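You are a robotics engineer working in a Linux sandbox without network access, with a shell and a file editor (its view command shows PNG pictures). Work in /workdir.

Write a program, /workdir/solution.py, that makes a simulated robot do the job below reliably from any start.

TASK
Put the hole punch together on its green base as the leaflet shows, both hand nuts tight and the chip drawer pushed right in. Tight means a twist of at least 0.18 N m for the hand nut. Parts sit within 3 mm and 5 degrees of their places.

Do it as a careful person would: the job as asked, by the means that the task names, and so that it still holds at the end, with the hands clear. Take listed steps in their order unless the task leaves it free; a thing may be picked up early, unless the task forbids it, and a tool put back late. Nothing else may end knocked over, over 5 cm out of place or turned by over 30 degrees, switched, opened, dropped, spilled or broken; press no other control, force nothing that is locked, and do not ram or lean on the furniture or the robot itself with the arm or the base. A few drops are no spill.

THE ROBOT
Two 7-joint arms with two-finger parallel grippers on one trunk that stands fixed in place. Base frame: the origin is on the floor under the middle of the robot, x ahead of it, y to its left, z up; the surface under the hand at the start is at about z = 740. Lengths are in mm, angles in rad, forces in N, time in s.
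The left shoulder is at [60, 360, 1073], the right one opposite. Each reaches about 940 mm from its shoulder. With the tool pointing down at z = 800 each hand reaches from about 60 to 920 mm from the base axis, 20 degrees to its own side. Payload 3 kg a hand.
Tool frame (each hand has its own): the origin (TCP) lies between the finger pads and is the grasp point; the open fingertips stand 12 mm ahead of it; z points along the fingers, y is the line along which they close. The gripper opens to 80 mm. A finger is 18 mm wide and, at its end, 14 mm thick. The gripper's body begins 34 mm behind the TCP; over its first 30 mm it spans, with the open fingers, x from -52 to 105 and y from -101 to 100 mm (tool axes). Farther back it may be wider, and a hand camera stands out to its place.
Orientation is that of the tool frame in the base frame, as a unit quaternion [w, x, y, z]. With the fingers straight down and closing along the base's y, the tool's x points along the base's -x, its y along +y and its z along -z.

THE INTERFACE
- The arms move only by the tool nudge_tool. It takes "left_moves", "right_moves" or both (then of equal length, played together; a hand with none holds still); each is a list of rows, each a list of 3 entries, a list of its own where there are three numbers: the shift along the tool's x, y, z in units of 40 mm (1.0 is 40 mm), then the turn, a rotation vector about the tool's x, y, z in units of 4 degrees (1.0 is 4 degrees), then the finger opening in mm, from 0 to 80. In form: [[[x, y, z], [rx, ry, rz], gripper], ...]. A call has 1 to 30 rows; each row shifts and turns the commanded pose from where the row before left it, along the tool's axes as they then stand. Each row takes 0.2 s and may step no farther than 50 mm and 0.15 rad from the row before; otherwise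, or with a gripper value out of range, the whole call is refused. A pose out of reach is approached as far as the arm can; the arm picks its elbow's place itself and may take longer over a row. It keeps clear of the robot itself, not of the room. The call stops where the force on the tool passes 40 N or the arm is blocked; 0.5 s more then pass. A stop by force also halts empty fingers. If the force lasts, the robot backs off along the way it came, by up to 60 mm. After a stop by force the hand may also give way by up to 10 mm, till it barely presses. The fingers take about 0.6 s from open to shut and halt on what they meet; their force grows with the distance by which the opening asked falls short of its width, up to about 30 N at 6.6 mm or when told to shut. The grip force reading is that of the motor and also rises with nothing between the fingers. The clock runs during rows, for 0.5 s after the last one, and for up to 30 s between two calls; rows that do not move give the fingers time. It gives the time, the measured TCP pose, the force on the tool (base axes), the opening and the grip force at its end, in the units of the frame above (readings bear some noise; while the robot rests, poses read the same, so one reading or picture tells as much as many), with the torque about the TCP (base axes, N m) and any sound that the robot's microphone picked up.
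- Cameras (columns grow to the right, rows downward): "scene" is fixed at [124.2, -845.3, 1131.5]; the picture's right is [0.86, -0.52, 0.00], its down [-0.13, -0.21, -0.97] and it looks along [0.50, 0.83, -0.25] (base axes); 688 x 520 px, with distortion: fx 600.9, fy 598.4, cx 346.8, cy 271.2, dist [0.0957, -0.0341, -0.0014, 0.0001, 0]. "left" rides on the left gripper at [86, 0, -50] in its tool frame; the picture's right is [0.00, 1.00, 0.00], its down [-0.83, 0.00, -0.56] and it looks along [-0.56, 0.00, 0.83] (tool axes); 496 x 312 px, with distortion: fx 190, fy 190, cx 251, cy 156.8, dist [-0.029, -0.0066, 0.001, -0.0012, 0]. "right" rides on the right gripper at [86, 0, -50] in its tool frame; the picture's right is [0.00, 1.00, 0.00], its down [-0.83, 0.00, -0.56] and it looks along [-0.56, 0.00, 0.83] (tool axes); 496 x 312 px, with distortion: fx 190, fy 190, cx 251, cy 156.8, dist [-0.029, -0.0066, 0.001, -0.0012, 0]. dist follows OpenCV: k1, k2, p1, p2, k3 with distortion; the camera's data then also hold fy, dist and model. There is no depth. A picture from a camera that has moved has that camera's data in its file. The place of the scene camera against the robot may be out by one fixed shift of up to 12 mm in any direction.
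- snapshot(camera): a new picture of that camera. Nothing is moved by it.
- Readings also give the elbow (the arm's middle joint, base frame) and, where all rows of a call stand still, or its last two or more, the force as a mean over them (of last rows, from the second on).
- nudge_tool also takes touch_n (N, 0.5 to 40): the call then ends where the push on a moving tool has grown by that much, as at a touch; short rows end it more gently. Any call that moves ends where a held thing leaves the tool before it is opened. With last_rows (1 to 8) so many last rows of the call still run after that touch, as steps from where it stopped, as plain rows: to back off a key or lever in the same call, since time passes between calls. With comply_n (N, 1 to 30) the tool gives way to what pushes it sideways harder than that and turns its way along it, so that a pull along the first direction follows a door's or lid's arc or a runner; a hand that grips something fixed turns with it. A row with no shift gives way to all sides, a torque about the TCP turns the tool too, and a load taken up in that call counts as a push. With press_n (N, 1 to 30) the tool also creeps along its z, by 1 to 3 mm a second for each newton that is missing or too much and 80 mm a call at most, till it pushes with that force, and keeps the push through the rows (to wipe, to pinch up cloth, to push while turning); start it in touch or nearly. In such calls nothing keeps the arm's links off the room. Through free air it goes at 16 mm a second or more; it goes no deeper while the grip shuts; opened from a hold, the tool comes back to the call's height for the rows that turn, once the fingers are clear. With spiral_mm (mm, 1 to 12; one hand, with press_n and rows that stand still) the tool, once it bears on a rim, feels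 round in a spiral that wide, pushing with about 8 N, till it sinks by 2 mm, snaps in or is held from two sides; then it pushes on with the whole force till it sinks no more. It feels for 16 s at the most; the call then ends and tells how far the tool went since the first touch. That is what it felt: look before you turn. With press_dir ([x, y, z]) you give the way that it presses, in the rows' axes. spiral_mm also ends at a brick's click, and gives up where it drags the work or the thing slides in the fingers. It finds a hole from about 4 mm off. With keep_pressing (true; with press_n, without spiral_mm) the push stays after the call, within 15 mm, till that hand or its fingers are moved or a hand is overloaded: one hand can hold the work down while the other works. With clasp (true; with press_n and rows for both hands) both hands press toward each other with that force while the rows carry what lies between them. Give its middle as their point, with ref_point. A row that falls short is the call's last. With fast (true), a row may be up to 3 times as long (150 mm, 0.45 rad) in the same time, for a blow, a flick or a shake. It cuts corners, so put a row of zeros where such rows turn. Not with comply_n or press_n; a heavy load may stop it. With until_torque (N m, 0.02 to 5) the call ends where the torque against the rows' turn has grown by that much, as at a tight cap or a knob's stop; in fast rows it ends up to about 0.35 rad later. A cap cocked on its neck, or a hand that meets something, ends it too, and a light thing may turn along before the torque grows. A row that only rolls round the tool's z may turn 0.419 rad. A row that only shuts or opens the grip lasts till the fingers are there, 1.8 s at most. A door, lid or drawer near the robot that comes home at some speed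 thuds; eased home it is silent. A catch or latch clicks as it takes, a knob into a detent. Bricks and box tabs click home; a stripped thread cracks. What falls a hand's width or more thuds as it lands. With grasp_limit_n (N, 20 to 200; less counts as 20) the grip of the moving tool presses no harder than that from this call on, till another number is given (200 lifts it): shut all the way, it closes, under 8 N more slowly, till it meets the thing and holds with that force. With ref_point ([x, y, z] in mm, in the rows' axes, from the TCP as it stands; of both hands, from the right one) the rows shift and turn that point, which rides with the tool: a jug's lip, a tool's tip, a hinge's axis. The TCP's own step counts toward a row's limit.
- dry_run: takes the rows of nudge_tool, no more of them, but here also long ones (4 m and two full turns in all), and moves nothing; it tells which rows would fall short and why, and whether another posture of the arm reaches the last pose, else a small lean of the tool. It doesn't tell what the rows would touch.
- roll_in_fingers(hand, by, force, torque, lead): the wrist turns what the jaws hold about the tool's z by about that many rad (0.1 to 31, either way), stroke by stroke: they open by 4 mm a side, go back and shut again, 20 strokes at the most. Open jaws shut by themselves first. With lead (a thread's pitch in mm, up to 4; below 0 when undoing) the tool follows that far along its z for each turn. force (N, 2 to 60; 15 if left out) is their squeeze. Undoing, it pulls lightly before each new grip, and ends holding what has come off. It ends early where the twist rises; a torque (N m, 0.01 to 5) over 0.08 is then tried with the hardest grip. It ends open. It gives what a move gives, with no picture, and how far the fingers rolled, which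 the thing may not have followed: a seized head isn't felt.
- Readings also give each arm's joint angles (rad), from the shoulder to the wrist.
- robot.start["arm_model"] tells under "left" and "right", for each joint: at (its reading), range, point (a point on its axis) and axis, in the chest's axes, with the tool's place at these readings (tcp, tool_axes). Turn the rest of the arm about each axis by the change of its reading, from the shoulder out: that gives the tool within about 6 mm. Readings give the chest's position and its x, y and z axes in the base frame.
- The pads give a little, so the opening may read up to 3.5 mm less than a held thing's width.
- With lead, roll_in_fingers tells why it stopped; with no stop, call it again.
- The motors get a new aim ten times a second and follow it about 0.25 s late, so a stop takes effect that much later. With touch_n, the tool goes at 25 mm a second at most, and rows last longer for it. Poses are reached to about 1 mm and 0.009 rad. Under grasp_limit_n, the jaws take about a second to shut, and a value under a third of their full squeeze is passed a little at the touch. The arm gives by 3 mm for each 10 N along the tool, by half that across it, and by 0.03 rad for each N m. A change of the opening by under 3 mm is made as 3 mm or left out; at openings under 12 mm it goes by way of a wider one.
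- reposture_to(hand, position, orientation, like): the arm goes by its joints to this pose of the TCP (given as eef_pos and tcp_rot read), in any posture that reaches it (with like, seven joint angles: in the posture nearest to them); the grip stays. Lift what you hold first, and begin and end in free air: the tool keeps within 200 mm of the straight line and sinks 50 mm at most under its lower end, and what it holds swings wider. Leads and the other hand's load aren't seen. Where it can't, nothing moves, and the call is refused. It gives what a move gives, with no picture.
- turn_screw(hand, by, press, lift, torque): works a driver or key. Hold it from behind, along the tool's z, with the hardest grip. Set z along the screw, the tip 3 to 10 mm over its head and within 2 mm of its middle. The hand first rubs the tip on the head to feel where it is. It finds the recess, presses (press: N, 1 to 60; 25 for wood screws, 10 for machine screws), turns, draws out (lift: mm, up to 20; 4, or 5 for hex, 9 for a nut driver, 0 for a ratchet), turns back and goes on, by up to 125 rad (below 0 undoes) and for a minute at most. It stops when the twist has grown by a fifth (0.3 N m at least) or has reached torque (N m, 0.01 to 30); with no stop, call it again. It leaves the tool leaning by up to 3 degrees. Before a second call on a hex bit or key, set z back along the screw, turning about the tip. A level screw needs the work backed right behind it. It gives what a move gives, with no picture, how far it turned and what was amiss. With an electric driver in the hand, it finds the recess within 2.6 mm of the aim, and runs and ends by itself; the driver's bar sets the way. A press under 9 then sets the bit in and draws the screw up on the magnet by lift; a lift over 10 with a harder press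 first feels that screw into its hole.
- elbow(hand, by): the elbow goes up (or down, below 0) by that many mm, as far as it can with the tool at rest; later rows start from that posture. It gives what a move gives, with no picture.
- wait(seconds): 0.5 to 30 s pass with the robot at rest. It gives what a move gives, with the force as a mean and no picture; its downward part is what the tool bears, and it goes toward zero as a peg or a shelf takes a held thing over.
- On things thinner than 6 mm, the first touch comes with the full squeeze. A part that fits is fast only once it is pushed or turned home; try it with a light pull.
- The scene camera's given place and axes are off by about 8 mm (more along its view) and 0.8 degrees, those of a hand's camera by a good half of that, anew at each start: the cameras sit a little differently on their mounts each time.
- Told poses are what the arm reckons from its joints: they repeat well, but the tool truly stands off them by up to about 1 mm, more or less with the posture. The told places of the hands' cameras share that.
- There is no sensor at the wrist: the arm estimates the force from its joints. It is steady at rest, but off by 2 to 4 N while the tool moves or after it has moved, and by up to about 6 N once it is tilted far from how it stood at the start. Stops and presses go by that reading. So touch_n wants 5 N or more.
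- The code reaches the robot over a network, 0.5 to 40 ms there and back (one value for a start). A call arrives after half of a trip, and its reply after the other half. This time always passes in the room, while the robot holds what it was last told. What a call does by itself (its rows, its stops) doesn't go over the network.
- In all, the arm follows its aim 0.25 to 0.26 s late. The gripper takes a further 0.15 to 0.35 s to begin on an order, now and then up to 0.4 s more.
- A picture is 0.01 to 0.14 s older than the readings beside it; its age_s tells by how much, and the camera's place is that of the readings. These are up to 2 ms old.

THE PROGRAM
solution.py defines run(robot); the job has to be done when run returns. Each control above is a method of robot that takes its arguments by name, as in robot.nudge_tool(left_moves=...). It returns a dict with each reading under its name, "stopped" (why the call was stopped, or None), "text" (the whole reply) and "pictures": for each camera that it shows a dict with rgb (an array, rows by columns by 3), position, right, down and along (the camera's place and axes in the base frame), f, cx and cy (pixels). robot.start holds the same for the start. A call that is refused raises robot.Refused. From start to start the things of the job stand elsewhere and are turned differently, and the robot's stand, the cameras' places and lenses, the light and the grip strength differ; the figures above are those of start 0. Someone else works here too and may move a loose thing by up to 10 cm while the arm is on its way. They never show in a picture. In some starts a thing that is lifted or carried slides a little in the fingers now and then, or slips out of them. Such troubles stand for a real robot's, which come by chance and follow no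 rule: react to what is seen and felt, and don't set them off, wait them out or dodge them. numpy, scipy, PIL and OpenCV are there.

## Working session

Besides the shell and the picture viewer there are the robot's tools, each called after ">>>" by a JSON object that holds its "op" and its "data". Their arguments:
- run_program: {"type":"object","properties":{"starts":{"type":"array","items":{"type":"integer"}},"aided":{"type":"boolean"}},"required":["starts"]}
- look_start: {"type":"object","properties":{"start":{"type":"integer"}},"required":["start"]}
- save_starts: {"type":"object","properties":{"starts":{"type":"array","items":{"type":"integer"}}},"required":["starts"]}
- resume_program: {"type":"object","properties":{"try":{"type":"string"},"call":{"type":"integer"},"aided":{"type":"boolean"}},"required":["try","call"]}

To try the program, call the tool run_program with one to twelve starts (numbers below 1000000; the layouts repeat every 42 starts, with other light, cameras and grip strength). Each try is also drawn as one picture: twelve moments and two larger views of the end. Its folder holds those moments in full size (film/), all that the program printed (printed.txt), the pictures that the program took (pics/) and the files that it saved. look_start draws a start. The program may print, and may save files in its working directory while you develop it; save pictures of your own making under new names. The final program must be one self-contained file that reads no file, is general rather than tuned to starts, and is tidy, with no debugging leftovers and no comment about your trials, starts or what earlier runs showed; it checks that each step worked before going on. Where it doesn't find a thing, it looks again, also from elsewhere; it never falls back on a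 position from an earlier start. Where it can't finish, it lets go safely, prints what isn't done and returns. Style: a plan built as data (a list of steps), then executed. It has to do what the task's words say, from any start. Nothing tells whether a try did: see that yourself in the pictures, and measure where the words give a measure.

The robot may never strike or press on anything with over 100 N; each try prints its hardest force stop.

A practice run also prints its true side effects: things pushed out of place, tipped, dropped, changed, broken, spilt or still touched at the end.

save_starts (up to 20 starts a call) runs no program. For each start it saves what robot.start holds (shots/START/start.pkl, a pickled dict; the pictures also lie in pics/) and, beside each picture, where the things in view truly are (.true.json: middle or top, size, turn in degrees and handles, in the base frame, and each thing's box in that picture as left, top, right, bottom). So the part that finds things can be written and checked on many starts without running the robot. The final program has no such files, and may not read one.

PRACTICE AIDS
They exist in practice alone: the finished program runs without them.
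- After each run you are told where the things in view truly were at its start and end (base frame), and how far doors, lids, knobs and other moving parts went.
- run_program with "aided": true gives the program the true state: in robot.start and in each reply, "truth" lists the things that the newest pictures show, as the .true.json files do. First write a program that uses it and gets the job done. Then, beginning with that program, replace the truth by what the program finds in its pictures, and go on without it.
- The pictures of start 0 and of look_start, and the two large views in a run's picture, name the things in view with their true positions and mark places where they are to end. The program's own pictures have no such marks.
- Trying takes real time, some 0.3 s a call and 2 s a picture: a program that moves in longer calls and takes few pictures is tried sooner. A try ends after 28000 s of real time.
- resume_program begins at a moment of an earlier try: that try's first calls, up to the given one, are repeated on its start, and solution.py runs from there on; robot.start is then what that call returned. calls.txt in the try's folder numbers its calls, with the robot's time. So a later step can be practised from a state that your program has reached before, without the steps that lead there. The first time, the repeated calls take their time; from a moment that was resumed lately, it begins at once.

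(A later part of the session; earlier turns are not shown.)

View /workdir/v/a.png

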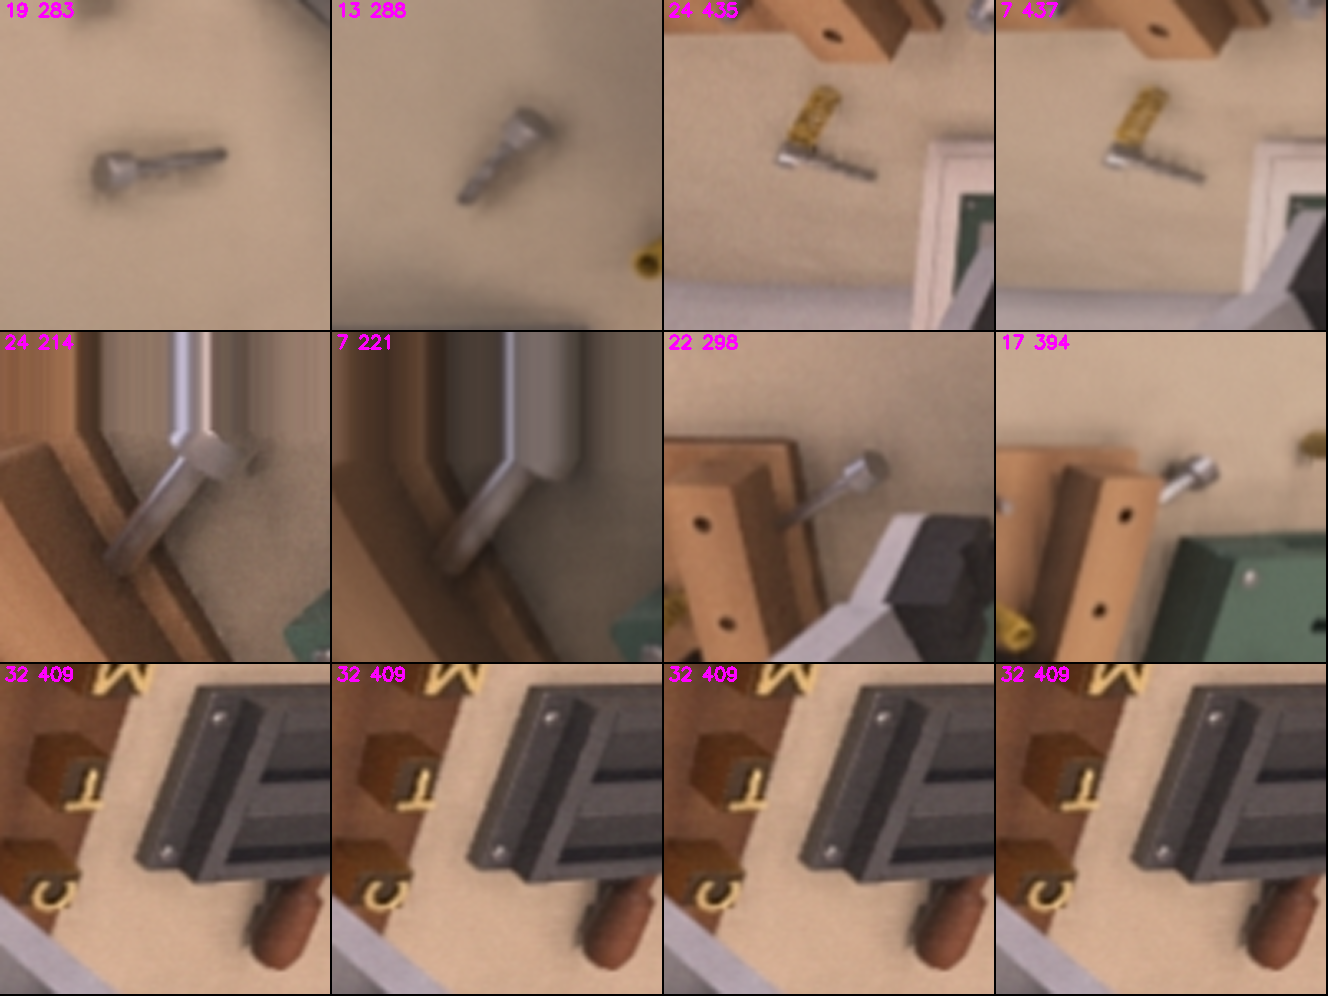

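```bash
cd /workdir && wc -l src/* && cat src/00_head.py src/10_geometry.py src/15_solids.py
```

```text
   20 src/00_head.py
   60 src/10_geometry.py
  188 src/15_solids.py
   95 src/20_arm.py
  137 src/30_camera.py
   94 src/35_hand.py
  139 src/40_fit.py
  209 src/45_find.py
   71 src/50_room.py
  236 src/55_plan.py
  148 src/60_steps.py
  198 src/70_motion.py
  314 src/80_job.py
 1909 total
"""Puts the four-hole punch together on its green base, in the order of the leaflet.

Lengths are in mm and angles in degrees unless named otherwise. A pose is a 4 x 4 matrix.
The frame of a part has z up as the part sits in the punch, x along the row of pins and y
toward the back of the punch.
"""
import copy
import functools
import itertools
from dataclasses import dataclass, field

import cv2
import numpy as np
from scipy import ndimage, signal
from scipy.spatial.transform import Rotation

X, Y, Z = np.eye(3)
SIDES = ("left", "right")
TABLE = 740.0
MARGINS = (1, 2.3, 3.7, 5.5, 14)


# ---------------------------------------------------------------- poses

def shift(x=0.0, y=0.0, z=0.0):
    pose = np.eye(4)
    pose[:3, 3] = x, y, z
    return pose


def spin(axis, degrees=1.0):
    """The rotation by the vector axis * degrees."""
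    pose = np.eye(4)
    pose[:3, :3] = cv2.Rodrigues(np.radians(np.asarray(axis, float) * degrees))[0]
    return pose


def placed(pose, position):
    return np.c_[pose[:, :3], [*position, 1.0]]


def inverse(pose):
    return np.linalg.inv(pose)


def apply(pose, points):
    return np.asarray(points) @ pose[:3, :3].T + pose[:3, 3]


def unit(vectors):
    return vectors / np.maximum(np.linalg.norm(vectors, axis=-1, keepdims=True), 1e-9)


def turn_vector(pose):
    return Rotation.from_matrix(pose[..., :3, :3]).as_rotvec(degrees=True)


def angle_between(a, b):
    return np.degrees(np.arccos(np.clip(unit(a) @ unit(b), -1, 1)))


def distance(a, b):
    return np.linalg.norm(a[:3, 3] - b[:3, 3])


def bearing(vector):
    return np.degrees(np.arctan2(vector[1], vector[0]))


def wrapped(degrees):
    return (degrees + 180) % 360 - 180


def swing(start, end):
    """The shortest rotation that takes one direction to another."""
    axis = np.cross(start, end)
    return spin(unit(axis) if np.linalg.norm(axis) > 1e-9 else X, angle_between(start, end))


DOWN = spin(Y, 180)


# ---------------------------------------------------------------- shapes

@dataclass
class Solid:
    """A box or an upright cylinder in the frame of its part. A hole has only its top rim seen."""
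    pose: np.ndarray
    half: np.ndarray
    round: bool
    colour: str

    def corners(self):
        return self.filling(self.half.min() if self.round else 1e4)

    def edges(self, pitch):
        """Rows of: a point on an edge, the edge's direction and the normals of its two faces."""
        sides = 24 if self.round else 4
        turns = (np.arange(sides + 1) + 0.5) * 2 * np.pi / sides
        ring = np.c_[np.cos(turns), np.sin(turns), 0 * turns]
        corners = (ring * 1.005 if self.round else np.sign(ring)) * self.half
        normals = unit(np.cross(np.diff(corners, axis=0), Z))
        top, rows = Z * self.half, []
        for i, normal in enumerate(normals):
            for a, b, other in ((corners[i] + top, corners[i + 1] + top, Z),
                                (corners[i] - top, corners[i + 1] - top, -Z),
                                (corners[i] - top, corners[i] + top, normals[i - 1])):
                count = max(1, int(np.linalg.norm(b - a) / pitch))
                rows += [(a + (b - a) * (k + 1) / (count + 1), unit(b - a), normal, other) for k in range(count)]
        rows = np.array(rows) @ self.pose[:3, :3].T
        rows[:, 0] += self.pose[:3, 3]
        return rows

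    def filling(self, pitch):
        """Points that fill the solid up to its faces."""
        grid = np.stack(np.meshgrid(*[np.linspace(-1, 1, 2 + int(2 * h / pitch)) for h in self.half]), -1).reshape(-1, 3)
        if self.round:
            grid[:, :2] *= np.abs(grid[:, :2]).max(axis=1, keepdims=True) / np.hypot(*grid[:, :2].T)[:, None].clip(1e-9)
        return apply(self.pose, grid * self.half)


def box(x, y, z, colour=""):
    return Solid(shift(*np.mean([x, y, z], axis=1)), np.ptp([x, y, z], axis=1) / 2, False, colour)


def rod(x, y, diameter, z, colour=""):
    return Solid(shift(x, y, np.mean(z)), np.array([diameter, diameter, np.ptp(z)]) / 2, True, colour)


class Solids:
    """Solids put in their places, for questions about many points at once."""

    def __init__(self, groups):
        pairs = [(pose, solid) for pose, solids in groups for solid in solids]
        self.frames = inverse(np.reshape([pose @ solid.pose for pose, solid in pairs], (-1, 4, 4)))
        self.half = np.reshape([solid.half for _, solid in pairs], (-1, 1, 3))
        self.round = np.array([solid.round for _, solid in pairs], bool)

    def local(self, points):
        return points @ self.frames[:, :3, :3].transpose(0, 2, 1) + self.frames[:, None, :3, 3]

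    def crossed(self, starts, ends):
        return self.entries(starts, ends) < 1

    def entries(self, starts, ends):
        """For each line from a start to its end: the share of the way up to the first solid, or 1."""
        origin = self.local(starts) / self.half
        way = self.local(np.atleast_2d(ends)) / self.half - origin + 1e-9
        first, second = (-1 - origin) / way, (1 - origin) / way
        near, far = np.minimum(first, second).max(axis=2), np.maximum(first, second).min(axis=2)
        origin, way = origin[self.round, :, :2], way[self.round, :, :2]
        a, b, c = (way * way).sum(2), (way * origin).sum(2), (origin * origin).sum(2) - 1
        root = np.sqrt(np.maximum(b * b - a * c, 0))
        near[self.round] = np.maximum(near[self.round], (-b - root) / a)
        far[self.round] = np.minimum(far[self.round], (-b + root) / a)
        return np.where((near < far) & (far > 0), near, 1).min(axis=0, initial=1)

    def gaps(self, points):
        """The distance of each point from the nearest solid, below 0 inside it."""
        local = np.abs(self.local(points))
        local[self.round, :, 0] = np.hypot(local[self.round, :, 0], local[self.round, :, 1])
        local[self.round, :, 1] = 0
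        beyond = local - self.half
        gaps = np.linalg.norm(np.maximum(beyond, 0), axis=2) + np.minimum(beyond.max(axis=2), 0)
        return gaps.min(axis=0, initial=1e3)


class Kind:
    """The shape of one sort of thing."""

    def __init__(self, name, solids, holes=(), pitch=4.0, lies=(0,), lifts=(0, 8), lookalikes=(), fringe=0.0, headroom=0.0):
        """lies: the tilts about x in which it may rest; lifts: the heights of what it may rest on;
        lookalikes: turns in its frame that hardly change its look from above; fringe: how much larger it is than it looks;
        headroom: how far the hands keep above it."""
        self.lookalikes, self.fringe, self.headroom = lookalikes, fringe, headroom
        self.name, self.solids, self.holes, self.lies, self.lifts = name, solids, holes, lies, lifts
        self.round = all(solid.round and not solid.pose[:2, 3].any() for solid in solids)
        self.colour = solids[0].colour
        self.points = np.concatenate([solid.filling(pitch) for solid in solids])
        cores = [apply(solid.pose, apply(inverse(solid.pose), solid.filling(pitch)) * (1 - 1.2 / solid.half).clip(0.3))
                 for solid in solids if solid.colour == self.colour]
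        self.core = np.random.default_rng(0).permutation(np.concatenate(cores))[:120]
        self.middle = (self.points.min(axis=0) + self.points.max(axis=0)) / 2
        self.radius = np.linalg.norm(self.points - self.middle, axis=1).max()
        rims = [hole.edges(pitch) for hole in holes]
        rims = [rim[rim[:, 3, 2] > 0.5] * [[1], [1], [-1], [1]] for rim in rims]
        edges = [solid.edges(pitch) for solid in solids] + rims
        self.edges = np.concatenate(edges)
        self.edge_colours = np.repeat([solid.colour for solid in (*solids, *holes)], [len(e) for e in edges])
        self.rim = np.arange(len(self.edges)) >= len(self.edges) - sum(map(len, rims))

    def keep_edges(self, chosen):
        self.edges, self.edge_colours, self.rim = self.edges[chosen], self.edge_colours[chosen], self.rim[chosen]


@dataclass(eq=False)
class Thing:
    kind: Kind
    pose: np.ndarray
    support: float = 0.0

    @property
    def middle(self):
        return apply(self.pose, self.kind.middle)

    @property
    def tilt(self):
        return angle_between(self.pose[:3, 2], Z)

    def tops(self):
        """The corner of the thing's footprint, and its height over the table for every square millimetre and margin."""
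        points = apply(self.pose, self.kind.points)
        low, high = points.min(axis=0).astype(int) - MARGINS[-1] - 1, points.max(axis=0).astype(int) + MARGINS[-1] + 3
        above = np.mgrid[low[0]:high[0], low[1]:high[1], high[2]:high[2] + 1].reshape(3, -1).T
        depth = high[2] - TABLE
        heights = depth * (1 - solids_of([self]).entries(above, above - depth * Z))
        heights = (heights + self.kind.headroom * (heights > 0)).reshape(high[:2] - low[:2]).astype(np.float32)
        radii = np.hypot(*np.mgrid[-MARGINS[-1]:MARGINS[-1] + 1, -MARGINS[-1]:MARGINS[-1] + 1])
        return low[:2], np.dstack([cv2.dilate(heights, np.uint8(radii <= margin)) for margin in MARGINS])


def solids_of(things):
    return Solids([(thing.pose, thing.kind.solids) for thing in things])


def tipped(degrees, height):
    """Turns to four sides about a point on the part's axis."""
    return [shift(z=height) @ spin(axis, degrees) @ shift(z=-height) for axis in (X, -X, Y, -Y)]


REVERSED = [spin(Z, 180)]
ROW = [(x, -10) for x in (-48, -16, 16, 48)]
STUDS = [(-78, 12), (78, 12)]
POSTS = [(-32, 12), (32, 12)]

BASE = Kind("base", [box((-107.8, 107.8), (-44.8, 44.8), (0.4, 28), "green"),
                     *[rod(x, y, 8, (28, 70), "steel") for x, y in STUDS]],
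            [rod(x, y, 8, (20, 28), "green") for x, y in ROW], pitch=5, lifts=(0,), lookalikes=REVERSED)
DIE = Kind("die plate", [box((-90, 90), (-22, 22), (0, 6), "slate")],
           [*[rod(x, y, 6.4, (0, 6), "slate") for x, y in ROW], *[rod(x, y, 8.6, (0, 6), "slate") for x, y in STUDS]],
           lookalikes=REVERSED)
SPACER = Kind("spacer", [rod(0, 0, 20, (0, 5), "yellow")], [rod(0, 0, 8.6, (0, 5), "yellow")],
              pitch=2.5, lifts=(0, 8, 16))
GUIDE = Kind("guide block", [box((-90, 90), (-22, 22), (0, 18), "steel"),
                             *[rod(x, y, 8, (18, 70), "steel") for x, y in POSTS]],
             [*[rod(x, y, 12.8, (14, 18), "steel") for x, y in ROW],
              *[rod(x, y, 8.6, (0, 18), "steel") for x, y in STUDS]], lookalikes=REVERSED)
NUT = Kind("hand nut", [rod(0, 0, 28, (0, 16), "black")], [rod(0, 0, 8, (0, 16), "black")],
           pitch=3, lies=(0, 90), lookalikes=tipped(22, 8))
SPRING = Kind("spring", [rod(0, 0, 11.3, (0.6, 25.4), "yellow")], pitch=2.5, lies=(0, 90), fringe=0.5, headroom=3.5)
PIN = Kind("pin", [rod(0, 0, 13.5, (40.4, 48.7), "steel"), rod(0, 0, 5.7, (1.6, 40.4), "steel"),
                   rod(0, 0, 4.4, (0.6, 1.6), "steel")],
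           pitch=2.5, lies=(84, 0, 180), lookalikes=tipped(12, 44.5), fringe=0.2, headroom=2)
BAR = Kind("press bar", [box((-62, 62), (-11, 11), (0, 12), "red"),
                         *[box((x - 10, x + 10), (11, 31), (0, 12), "red") for x, _ in POSTS],
                         rod(0, 0, 15, (12, 23), "black"), rod(0, 0, 35, (23, 38), "black")],
           [rod(x, 22, 8.6, (0, 12), "red") for x, _ in POSTS])
DRAWER = Kind("chip drawer", [box((-63, 63), (-20, 47), (0, 16), "blue"), box((-12, 12), (-46, -20), (0, 16), "blue")])
BOARD = Kind("board", [box((-88, 88), (-68, 68), (0, 8), "wood"), box((-82, 82), (34, 58), (8, 28), "wood"),
                       *[rod(x, 0, 6, (8, 20), "steel") for x in (-66, -22, 22, 66)],
                       *[rod(x, -46, 12, (8, 16), "wood") for x in (-66, -22)]],
             [rod(x, 46, 7, (8, 28), "wood") for x in (-66, -22, 22, 66)], pitch=5, lifts=(0,), lookalikes=REVERSED)
REST = Kind("slat rest", [*[box((-51, 51), (y - 6, y + 6), (0, 4), "wood") for y in (-62, 62)],
                          *[box((x - 5, x + 5), (-68, 68), (0, 8), "wood") for x in (-56, 56)]], pitch=5, lifts=(0,))
PADS = Kind("pads", [box((-9.47, 9.47), (y, y + 7.74), (-4.74, 9.33), "black") for y in (-48.74, 41)], pitch=0.4)
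PADS.keep_edges(np.abs(PADS.edges[:, 0, 1]) > 42.5)
```

```bash
cd /workdir && cat src/20_arm.py src/55_plan.py
```

```text
# ---------------------------------------------------------------- arms

class Kinematics:
    """Forward and inverse kinematics of one arm, for many postures at once."""

    def __init__(self, model, chest):
        self.rest = np.array(model["at"])
        self.low, self.high = np.array(model["range"]).T
        self.points = apply(chest, model["point"])
        self.axes = unit(np.array(model["axis"]) @ chest[:3, :3].T)
        self.skews = np.array([np.cross(np.eye(3), axis) for axis in self.axes])
        self.tool = chest @ pose_of(model["tcp"], model["tool_axes"])
        self.shoulder = self.points[0]

    def forward(self, joints):
        """The tool's poses, and a point on and the direction of each joint's axis."""
        angles = (joints - self.rest)[..., None, None]
        turns = np.eye(3) + np.sin(angles) * self.skews + (1 - np.cos(angles)) * (self.skews @ self.skews)
        links = np.tile(np.eye(4), (len(joints), 7, 1, 1))
        links[..., :3, :3] = turns
        links[..., :3, 3] = self.points - (turns @ self.points[..., None])[..., 0]
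        for i in range(1, 7):
            links[:, i] = links[:, i - 1] @ links[:, i]
        rotations = links[..., :3, :3]
        points = (rotations @ self.points[..., None])[..., 0] + links[..., :3, 3]
        return links[:, 6] @ self.tool, points, (rotations @ self.axes[..., None])[..., 0]

    def converge(self, targets, joints, steps, upright=0.0):
        """Damped least squares; 'upright' draws the elbow into the arm's vertical plane."""
        for step in range(steps + 1):
            tools, points, axes = self.forward(joints)
            offset = (targets[:, :3, 3] - tools[:, :3, 3]) / 400
            twist = np.radians(turn_vector(targets[:, :3, :3] @ tools[:, :3, :3].transpose(0, 2, 1)))
            error = np.c_[offset, twist]
            if step == steps:
                break
            jacobian = np.concatenate([np.cross(axes, tools[:, None, :3, 3] - points) / 400, axes], axis=2)
            solver = jacobian @ np.linalg.inv(jacobian.transpose(0, 2, 1) @ jacobian + 4e-4 * np.eye(6))
            change = (solver @ error[..., None])[..., 0]
            if upright and step < steps - 6:
                pull = -upright * joints * [0, 0, 1, 0, 0.5, 0, 0]
                change += pull - (solver @ (pull[:, None] @ jacobian).transpose(0, 2, 1))[..., 0]
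            change /= np.maximum(1, np.abs(change).max(axis=1, keepdims=True) / 0.4)
            joints = np.clip(joints + change, self.low, self.high)
        return joints, np.linalg.norm(error, axis=1) < 0.003

    def postures(self, targets):
        """Elbow-up postures for these poses, and how much room each leaves at the joints."""
        seeds = np.tile(self.rest, (len(targets), 1))
        sweep = [bearing(t[:3, 3] - self.shoulder) - bearing(self.tool[:3, 3] - self.shoulder) for t in targets]
        roll = [heading(t) - heading(self.tool) - s for t, s in zip(targets, sweep)]
        seeds[:, 0] += np.radians(sweep) * np.sign(self.axes[0, 2])
        seeds[:, 6] += np.radians(roll) * np.sign(self.axes[6, 2])
        middle = (self.low[6] + self.high[6]) / 2
        seeds[:, 6] = middle + np.radians(wrapped(np.degrees(seeds[:, 6] - middle)))
        joints, reached = self.converge(targets, np.clip(seeds, self.low, self.high), 24, upright=0.3)
        return joints, np.where(reached, self.room(joints), -1.0)

    def room(self, joints):
        """The least angle in rad to a joint's end or to the stretched elbow."""
        ends = np.minimum(joints - self.low, self.high - joints).min(axis=1)
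        return np.minimum(ends, joints[:, 3] - 0.55)

    def track(self, joints, path):
        """The postures that the arm passes along a path, or None where it would fall short."""
        passed = [np.array([joints])]
        for pose in path:
            joints, reached = self.converge(pose[None], passed[-1], 4)
            if not reached[0]:
                return None
            passed.append(joints)
        return np.concatenate(passed[1:])


def pose_of(position, axes):
    pose = shift(*position)
    pose[:3, :3] = Rotation.from_matrix(np.transpose(axes)).as_matrix()
    return pose


def heading(tool):
    """The tool's turn about the vertical, counted from DOWN, with its lean taken out."""
    return bearing((swing(tool[:3, 2], -Z) @ tool)[:3, 0] * -1)


def interpolate(start, end, stride, winding=0):
    """Poses on the straight way from start to end; winding adds whole turns about the vertical."""
    leans = [turn_vector(swing(-Z, pose[:3, 2])) for pose in (start, end)]
    roll = wrapped(heading(end) - heading(start)) + 360 * winding
    turning = np.hypot(roll, np.linalg.norm(leans[1] - leans[0]))
    count = int(max(1, np.ceil(distance(start, end) / stride), np.ceil(turning / 7.0)))
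    return [placed(spin(leans[0] + t * (leans[1] - leans[0])) @ spin(Z, heading(start) + t * roll) @ DOWN,
                   start[:3, 3] + t * (end[:3, 3] - start[:3, 3])) for t in np.arange(1, count + 1) / count]


# ---------------------------------------------------------------- ways to take and give

@dataclass
class Grip:
    """A family of ways to hold a part that lies with a certain tilt.

    The pads' lowest corner reaches past the anchor by the bite. In each list the first is the best.
    Its use is to "fit" the part, to "lift" it to a better place only, or to "drag" it a little way.
    """
    kind: Kind
    tilt: float
    use: str
    anchors: list
    width: float
    bites: tuple
    yaws: tuple
    pitches: tuple = (0, 15, -15, 30, -30)
    cost: float = 0.0


def either(*values):
    """Each of the values with either sign."""
    return list(dict.fromkeys(sign * value for value in values for sign in (1, -1)))


def askew(yaws, *angles):
    return [yaw + angle for angle in either(*angles) for yaw in yaws]


ALONG, ACROSS = (90, 270), (0, 180)
GRIPS = [
    Grip(DIE, 0, "fit", [(x, 0, 6) for x in either(0, 10, 20)], 44, (9, 4.7), ACROSS),
    Grip(DIE, 0, "drag", [(x, 0, 6) for x in either(40, 70, 80)], 44, (9, 4.7), ACROSS, either(0, 15)),
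    Grip(SPACER, 0, "fit", [(0, 0, 5)], 20, (8, 3.9), (90,)),
    Grip(GUIDE, 0, "fit", [(0, 0, 18)], 44, (5.8,), ACROSS, (0,)),
    Grip(GUIDE, 0, "drag", [(x, 0, 18) for x in either(75)], 44, (5.8,), ACROSS, (0,)),
    Grip(NUT, 0, "fit", [(0, 0, 16)], 30, (10, 6, 3.5), (90,)),
    Grip(NUT, 90, "lift", [(0, 0, 8)], 30, (10,), ALONG, (45, 35)),
    Grip(SPRING, 0, "fit", [(0, 0, 26)], 12, (12, 7), (90,)),
    Grip(SPRING, 0, "lift", [(0, y, 26) for y in either(5, 7.5)], 12, (14, 7), (90,), cost=1),
    Grip(SPRING, 90, "fit", [(0, 0, 21), (0, 0, 5)], 12, (4.3, 3), ALONG, (35, 42, 28, 50)),
    Grip(SPRING, 90, "lift", [(0, 0, z) for z in (13, 21, 5, 27, -1, 30, -4)], 12, (4.3, 3), ALONG, either(0, 15, 30, 45)),
    Grip(SPRING, 90, "lift", [(x, 0, 13) for x in either(0, 5, 8, 11)], 26, (4.3,), ACROSS, either(0, 15, 28), cost=1),
    Grip(SPRING, 90, "lift", [(x, 0, 13) for x in either(0, 8, 11)], 28, (4.3,), askew(ACROSS, 12), either(0, 15, 28), cost=3),
    Grip(SPRING, 90, "lift", [(0, 0, z) for z in (13, 19, 7)], 24, (4.3,), askew(ALONG, 22, 45), either(0, 15, 30), cost=4),
    Grip(PIN, 0, "fit", [(0, 0, 49)], 14, (12, 7), (90,)),
    Grip(PIN, 90, "fit", [(0, 0, 44.5)], 14, (5.5, 4), ALONG, (35, 42, 28, 50, 21)),
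    Grip(PIN, 90, "lift", [(0, 0, z) for z in (44.5, 40, 50)], 14, (5.5, 4, 2), ALONG),
    Grip(PIN, 90, "lift", [(0, 0, z) for z in (27, 20, 12)], 6, (3.6, 2.3, 1.2), ALONG, cost=1),
    Grip(PIN, 90, "lift", [(0, 0, 44.5)], 17, (5.5, 4), askew(ALONG, 18, 36), either(0, 15, 30), cost=2),
    Grip(PIN, 90, "lift", [(x, 0, 24.5) for x in either(0, 4)], 50, (4.2, 3), ACROSS, either(0, 15), cost=3),
    Grip(PIN, 90, "lift", [(x, 0, 24.5) for x in either(0, 3)], 51, (4.2, 3), askew(ACROSS, 9, 18), either(0, 15), cost=4),
    Grip(PIN, 90, "lift", [(x, 7, 44.5) for x in either(0, 4, 7, 10)], 9, (4, 7, 10), ACROSS, either(0, 14, 28), cost=3),
    Grip(PIN, 90, "lift", [(x, 7, 44.5) for x in either(4, 7, 10)], 11, (4, 7, 10), askew(ACROSS, 10), either(0, 14, 28), cost=5),
    Grip(PIN, 180, "lift", [(0, 0, 44.5)], 14, (3.5,), (90,), either(42)),
    Grip(BAR, 0, "fit", [(0, 0, 38)], 35, (20, 14), range(0, 360, 30)),
    Grip(DRAWER, 0, "fit", [(0, -33, 16), (0, -37, 16)], 24, (13.5,), ALONG),
]
TURNS = np.array([spin(Z, yaw) for yaw in range(0, 360, 15)])
PLAYS = {6.0: 0.0, 4.0: 0.8, 2.5: 2.5}
PLAYS_TO_LET_GO = {**PLAYS, 1.4: 3.5}
ROOM_COSTS = np.array([np.inf, 7, 3, 1, 0, 0])


@dataclass
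class Hold:
    """Where the tool is in the frame of the part."""
    tool: np.ndarray
    width: float
    cost: float
    use: str


@dataclass
class Stance:
    """A hand at one end of a transfer; 'choice' tells which of the offered poses it is."""
    hand: Hand
    tool: np.ndarray
    joints: np.ndarray
    opening: float
    cost: float
    choice: int


@dataclass
class Transfer:
    thing: Thing
    hold: Hold
    take: Stance
    give: Stance
    goal: np.ndarray


def squared(thing):
    """The thing stood straight if it nearly is; a lying round thing is rolled until its x is level."""
    axis, pose = thing.pose[:3, 2], thing.pose
    if thing.tilt < (5 if thing.kind.round else 1.5):
        pose = nudged(pose, np.r_[0, 0, 0, turn_vector(swing(axis, Z))], thing.kind.middle)
    elif thing.kind.round and 45 < thing.tilt < 135:
        across = unit(np.cross(Z, axis))
        pose = pose_of(pose[:3, 3], [across, np.cross(axis, across), axis])
    return Thing(thing.kind, pose, thing.support)


def rolls_of(thing):
    """The poses that are all the same to a round thing that stands."""
    return thing.pose @ TURNS if thing.kind.round and not 45 < thing.tilt < 135 else thing.pose[None]


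def between_pads(points, width):
    """Whether these points in the tool's frame give both pads enough to bear on."""
    across = points[(np.abs(points[:, 0]) < 8) & (points[:, 2] < 11), 1]
    return len(across) > 3 and min(across.max(), -across.min()) > 0.3 * width - 1


@functools.cache
def holds(kind, lie, uses):
    """The holds for these uses on a part that lies with that tilt, the cheapest first."""
    tilt = 90 * round(lie / 90)
    upward = spin(X, -lie if tilt == 90 else tilt)
    own, found = Solids([(np.eye(4), kind.solids)]), []
    for grip in (grip for grip in GRIPS if grip.kind is kind and grip.tilt == tilt and grip.use in uses):
        for anchor, bite, yaw, pitch in itertools.product(grip.anchors, grip.bites, grip.yaws, grip.pitches):
            corner = 12 * np.cos(np.radians(pitch)) + 9.5 * abs(np.sin(np.radians(pitch)))
            tool = shift(*anchor) @ upward @ spin(Z, yaw) @ shift(z=corner - bite) @ spin(Y, pitch) @ DOWN
            cost = grip.anchors.index(anchor) / 2 + 2 * grip.bites.index(bite) + abs(pitch - grip.pitches[0]) / 12
            if (grip.use != "lift" or between_pads(apply(inverse(tool), kind.points), grip.width)) \
                    and own.gaps(apply(tool, fingers(grip.width + 6))).min() > 0.4:
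                found.append(Hold(tool, grip.width, grip.cost + cost, grip.use))
    return sorted(found, key=lambda hold: hold.cost)


def stances(hands, tools, width, relief, plays=PLAYS):
    """For each hand that can stand at one of these poses: its best stance. Where it has missed before costs more."""
    choices = np.flatnonzero(tools[:, 2, 2] < -0.42)
    room = np.full(len(choices), len(MARGINS))
    for points in (fingers(width), BODY):
        room = np.minimum(room, relief.room(spread_over(tools[choices], points)))
        choices, room = choices[room > 0], room[room > 0]
    costs = np.array([cost + ROOM_COSTS[np.minimum(room, relief.room(spread_over(tools[choices], fingers(width + 2 * play))))]
                      for play, cost in plays.items()])
    usable = np.isfinite(costs.min(axis=0))
    choices, costs, best = choices[usable], costs[:, usable], {}
    for hand in hands if len(choices) else ():
        joints, slack = hand.arm.postures(tools[choices])
        arms = forearms(hand.arm, joints)
        across = -np.sign(hand.arm.shoulder[1]) * arms[:, :len(BALL), 1].mean(axis=1)
        totals = costs.min(axis=0) + 9 * (0.5 - slack).clip(0) + (across / 100).clip(0) + 0.3 * np.abs(joints[:, 4])
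        for miss in hand.misses:
            totals += 4 * (np.abs(tools[choices] - miss) < [0.4, 0.4, 0.4, 12]).all(axis=(1, 2))
        totals[(slack < 0.08) | (across > 260) | (relief.room(arms) < len(MARGINS) - 1)] = np.inf
        i = totals.argmin()
        if np.isfinite(totals[i]):
            opening = width + 2 * list(plays)[costs[:, i].argmin()]
            best[hand] = Stance(hand, tools[choices[i]], joints[i], opening, totals[i], choices[i])
    return best


def letting_go(goals, kind, hold, height=0.0):
    """The tool's poses for leaving a part at these goals: high enough to keep the fingers off the ground."""
    tools = goals @ hold.tool
    ground = spread_over(goals, kind.points)[..., 2].min(axis=1)
    lowest = spread_over(tools, fingers(hold.width)[fingers(0)[:, 2] > 11])[..., 2].min(axis=1)
    tools[:, 2, 3] += np.maximum(height, ground + 1.2 - lowest)
    return tools


def transfer(hands, thing, goals, relief, uses, height=0.0):
    """The cheapest way to take the thing to one of the goals, if there is any."""
    thing, best = squared(thing), None
    poses = rolls_of(thing)
    for hold in holds(thing.kind, round(thing.tilt), uses):
        if hold.cost + 0.7 > cost_of(best):
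            break
        takes = stances(hands, poses @ hold.tool, hold.width, relief)
        if not takes:
            continue
        gives = stances(takes, letting_go(goals, thing.kind, hold, height), hold.width, relief, PLAYS_TO_LET_GO)
        ways = [Transfer(Thing(thing.kind, poses[takes[hand].choice]), hold, takes[hand], give, goals[give.choice])
                for hand, give in gives.items()]
        best = min([best, *ways], key=cost_of)
    return best


def cost_of(way):
    return way.hold.cost + way.take.cost + way.give.cost if way else 99.0


def likes_of(kind, seat):
    """The poses at which a part fills a seat."""
    flipped = [seat @ shift(z=26) @ spin(X, 180) @ TURNS] if kind is SPRING else []
    return np.concatenate([seat @ TURNS, *flipped]) if kind.round else seat[None]


def free_places(kind, tilt, base, relief):
    """Resting poses on bare table in front of the base and beside it, the most open and handy first."""
    rest = resting(kind, tilt, 0)
    rests = rest[None] if kind.round and not tilt else TURNS[::2] @ rest
    spots = apply(base.pose, np.mgrid[-300:301:25, -250:1:25, 0:1].reshape(3, -1).T)[:, :2]
    places = np.concatenate([shift(*spot) @ rests for spot in spots])
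    clearings = relief.clearings(spread_over(places, kind.core[:60]))
    merits = np.minimum(clearings, 55) - 0.15 * np.linalg.norm(places[:, :2, 3] - [480, 0], axis=1)
    order = np.argsort(-merits)
    return places[order[clearings[order] > 20]]


def lift_aside(hands, thing, tilt, base, relief, onward):
    """A transfer to a free place, and its cost together with that of going onward from there."""
    places = free_places(thing.kind, tilt, base, relief)
    best, upright = (np.inf, None), thing.kind.round and not tilt
    for _ in range(6):
        way = len(places) and transfer(hands, thing, likes_of(thing.kind, places[0]) if upright else places[:30],
                                       relief, ("fit", "lift"))
        if not way:
            break
        later = onward(Thing(thing.kind, way.goal))
        best = min(best, (cost_of(way) + later, way), key=lambda pair: pair[0])
        if later < 3.5:
            break
        turned = np.linalg.norm(turn_vector(places @ inverse(way.goal)), axis=1) > 40
        places = places[(np.linalg.norm(places[:, :3, 3] - way.goal[:3, 3], axis=1) > 90) | turned & (not upright)]
    return best


def drag_aside(hands, thing, relief, onward):
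    """A short level shift of the thing, and its cost together with that of going onward from there."""
    best = np.inf, None
    for x, y in ((0, 25), (0, -25), (0, 45), (0, -45), (60, 0), (-60, 0)):
        passed = np.array([thing.pose @ shift(x * share, y * share) for share in (0.3, 0.65, 1)])
        if relief.room(spread_over(passed, thing.kind.points) + 3 * Z).min() > 0:
            way = transfer(hands, thing, passed[-1:], relief, ("drag",))
            if way:
                best = min(best, (cost_of(way) + onward(Thing(thing.kind, way.goal)) + 3, way), key=lambda pair: pair[0])
    return best
```

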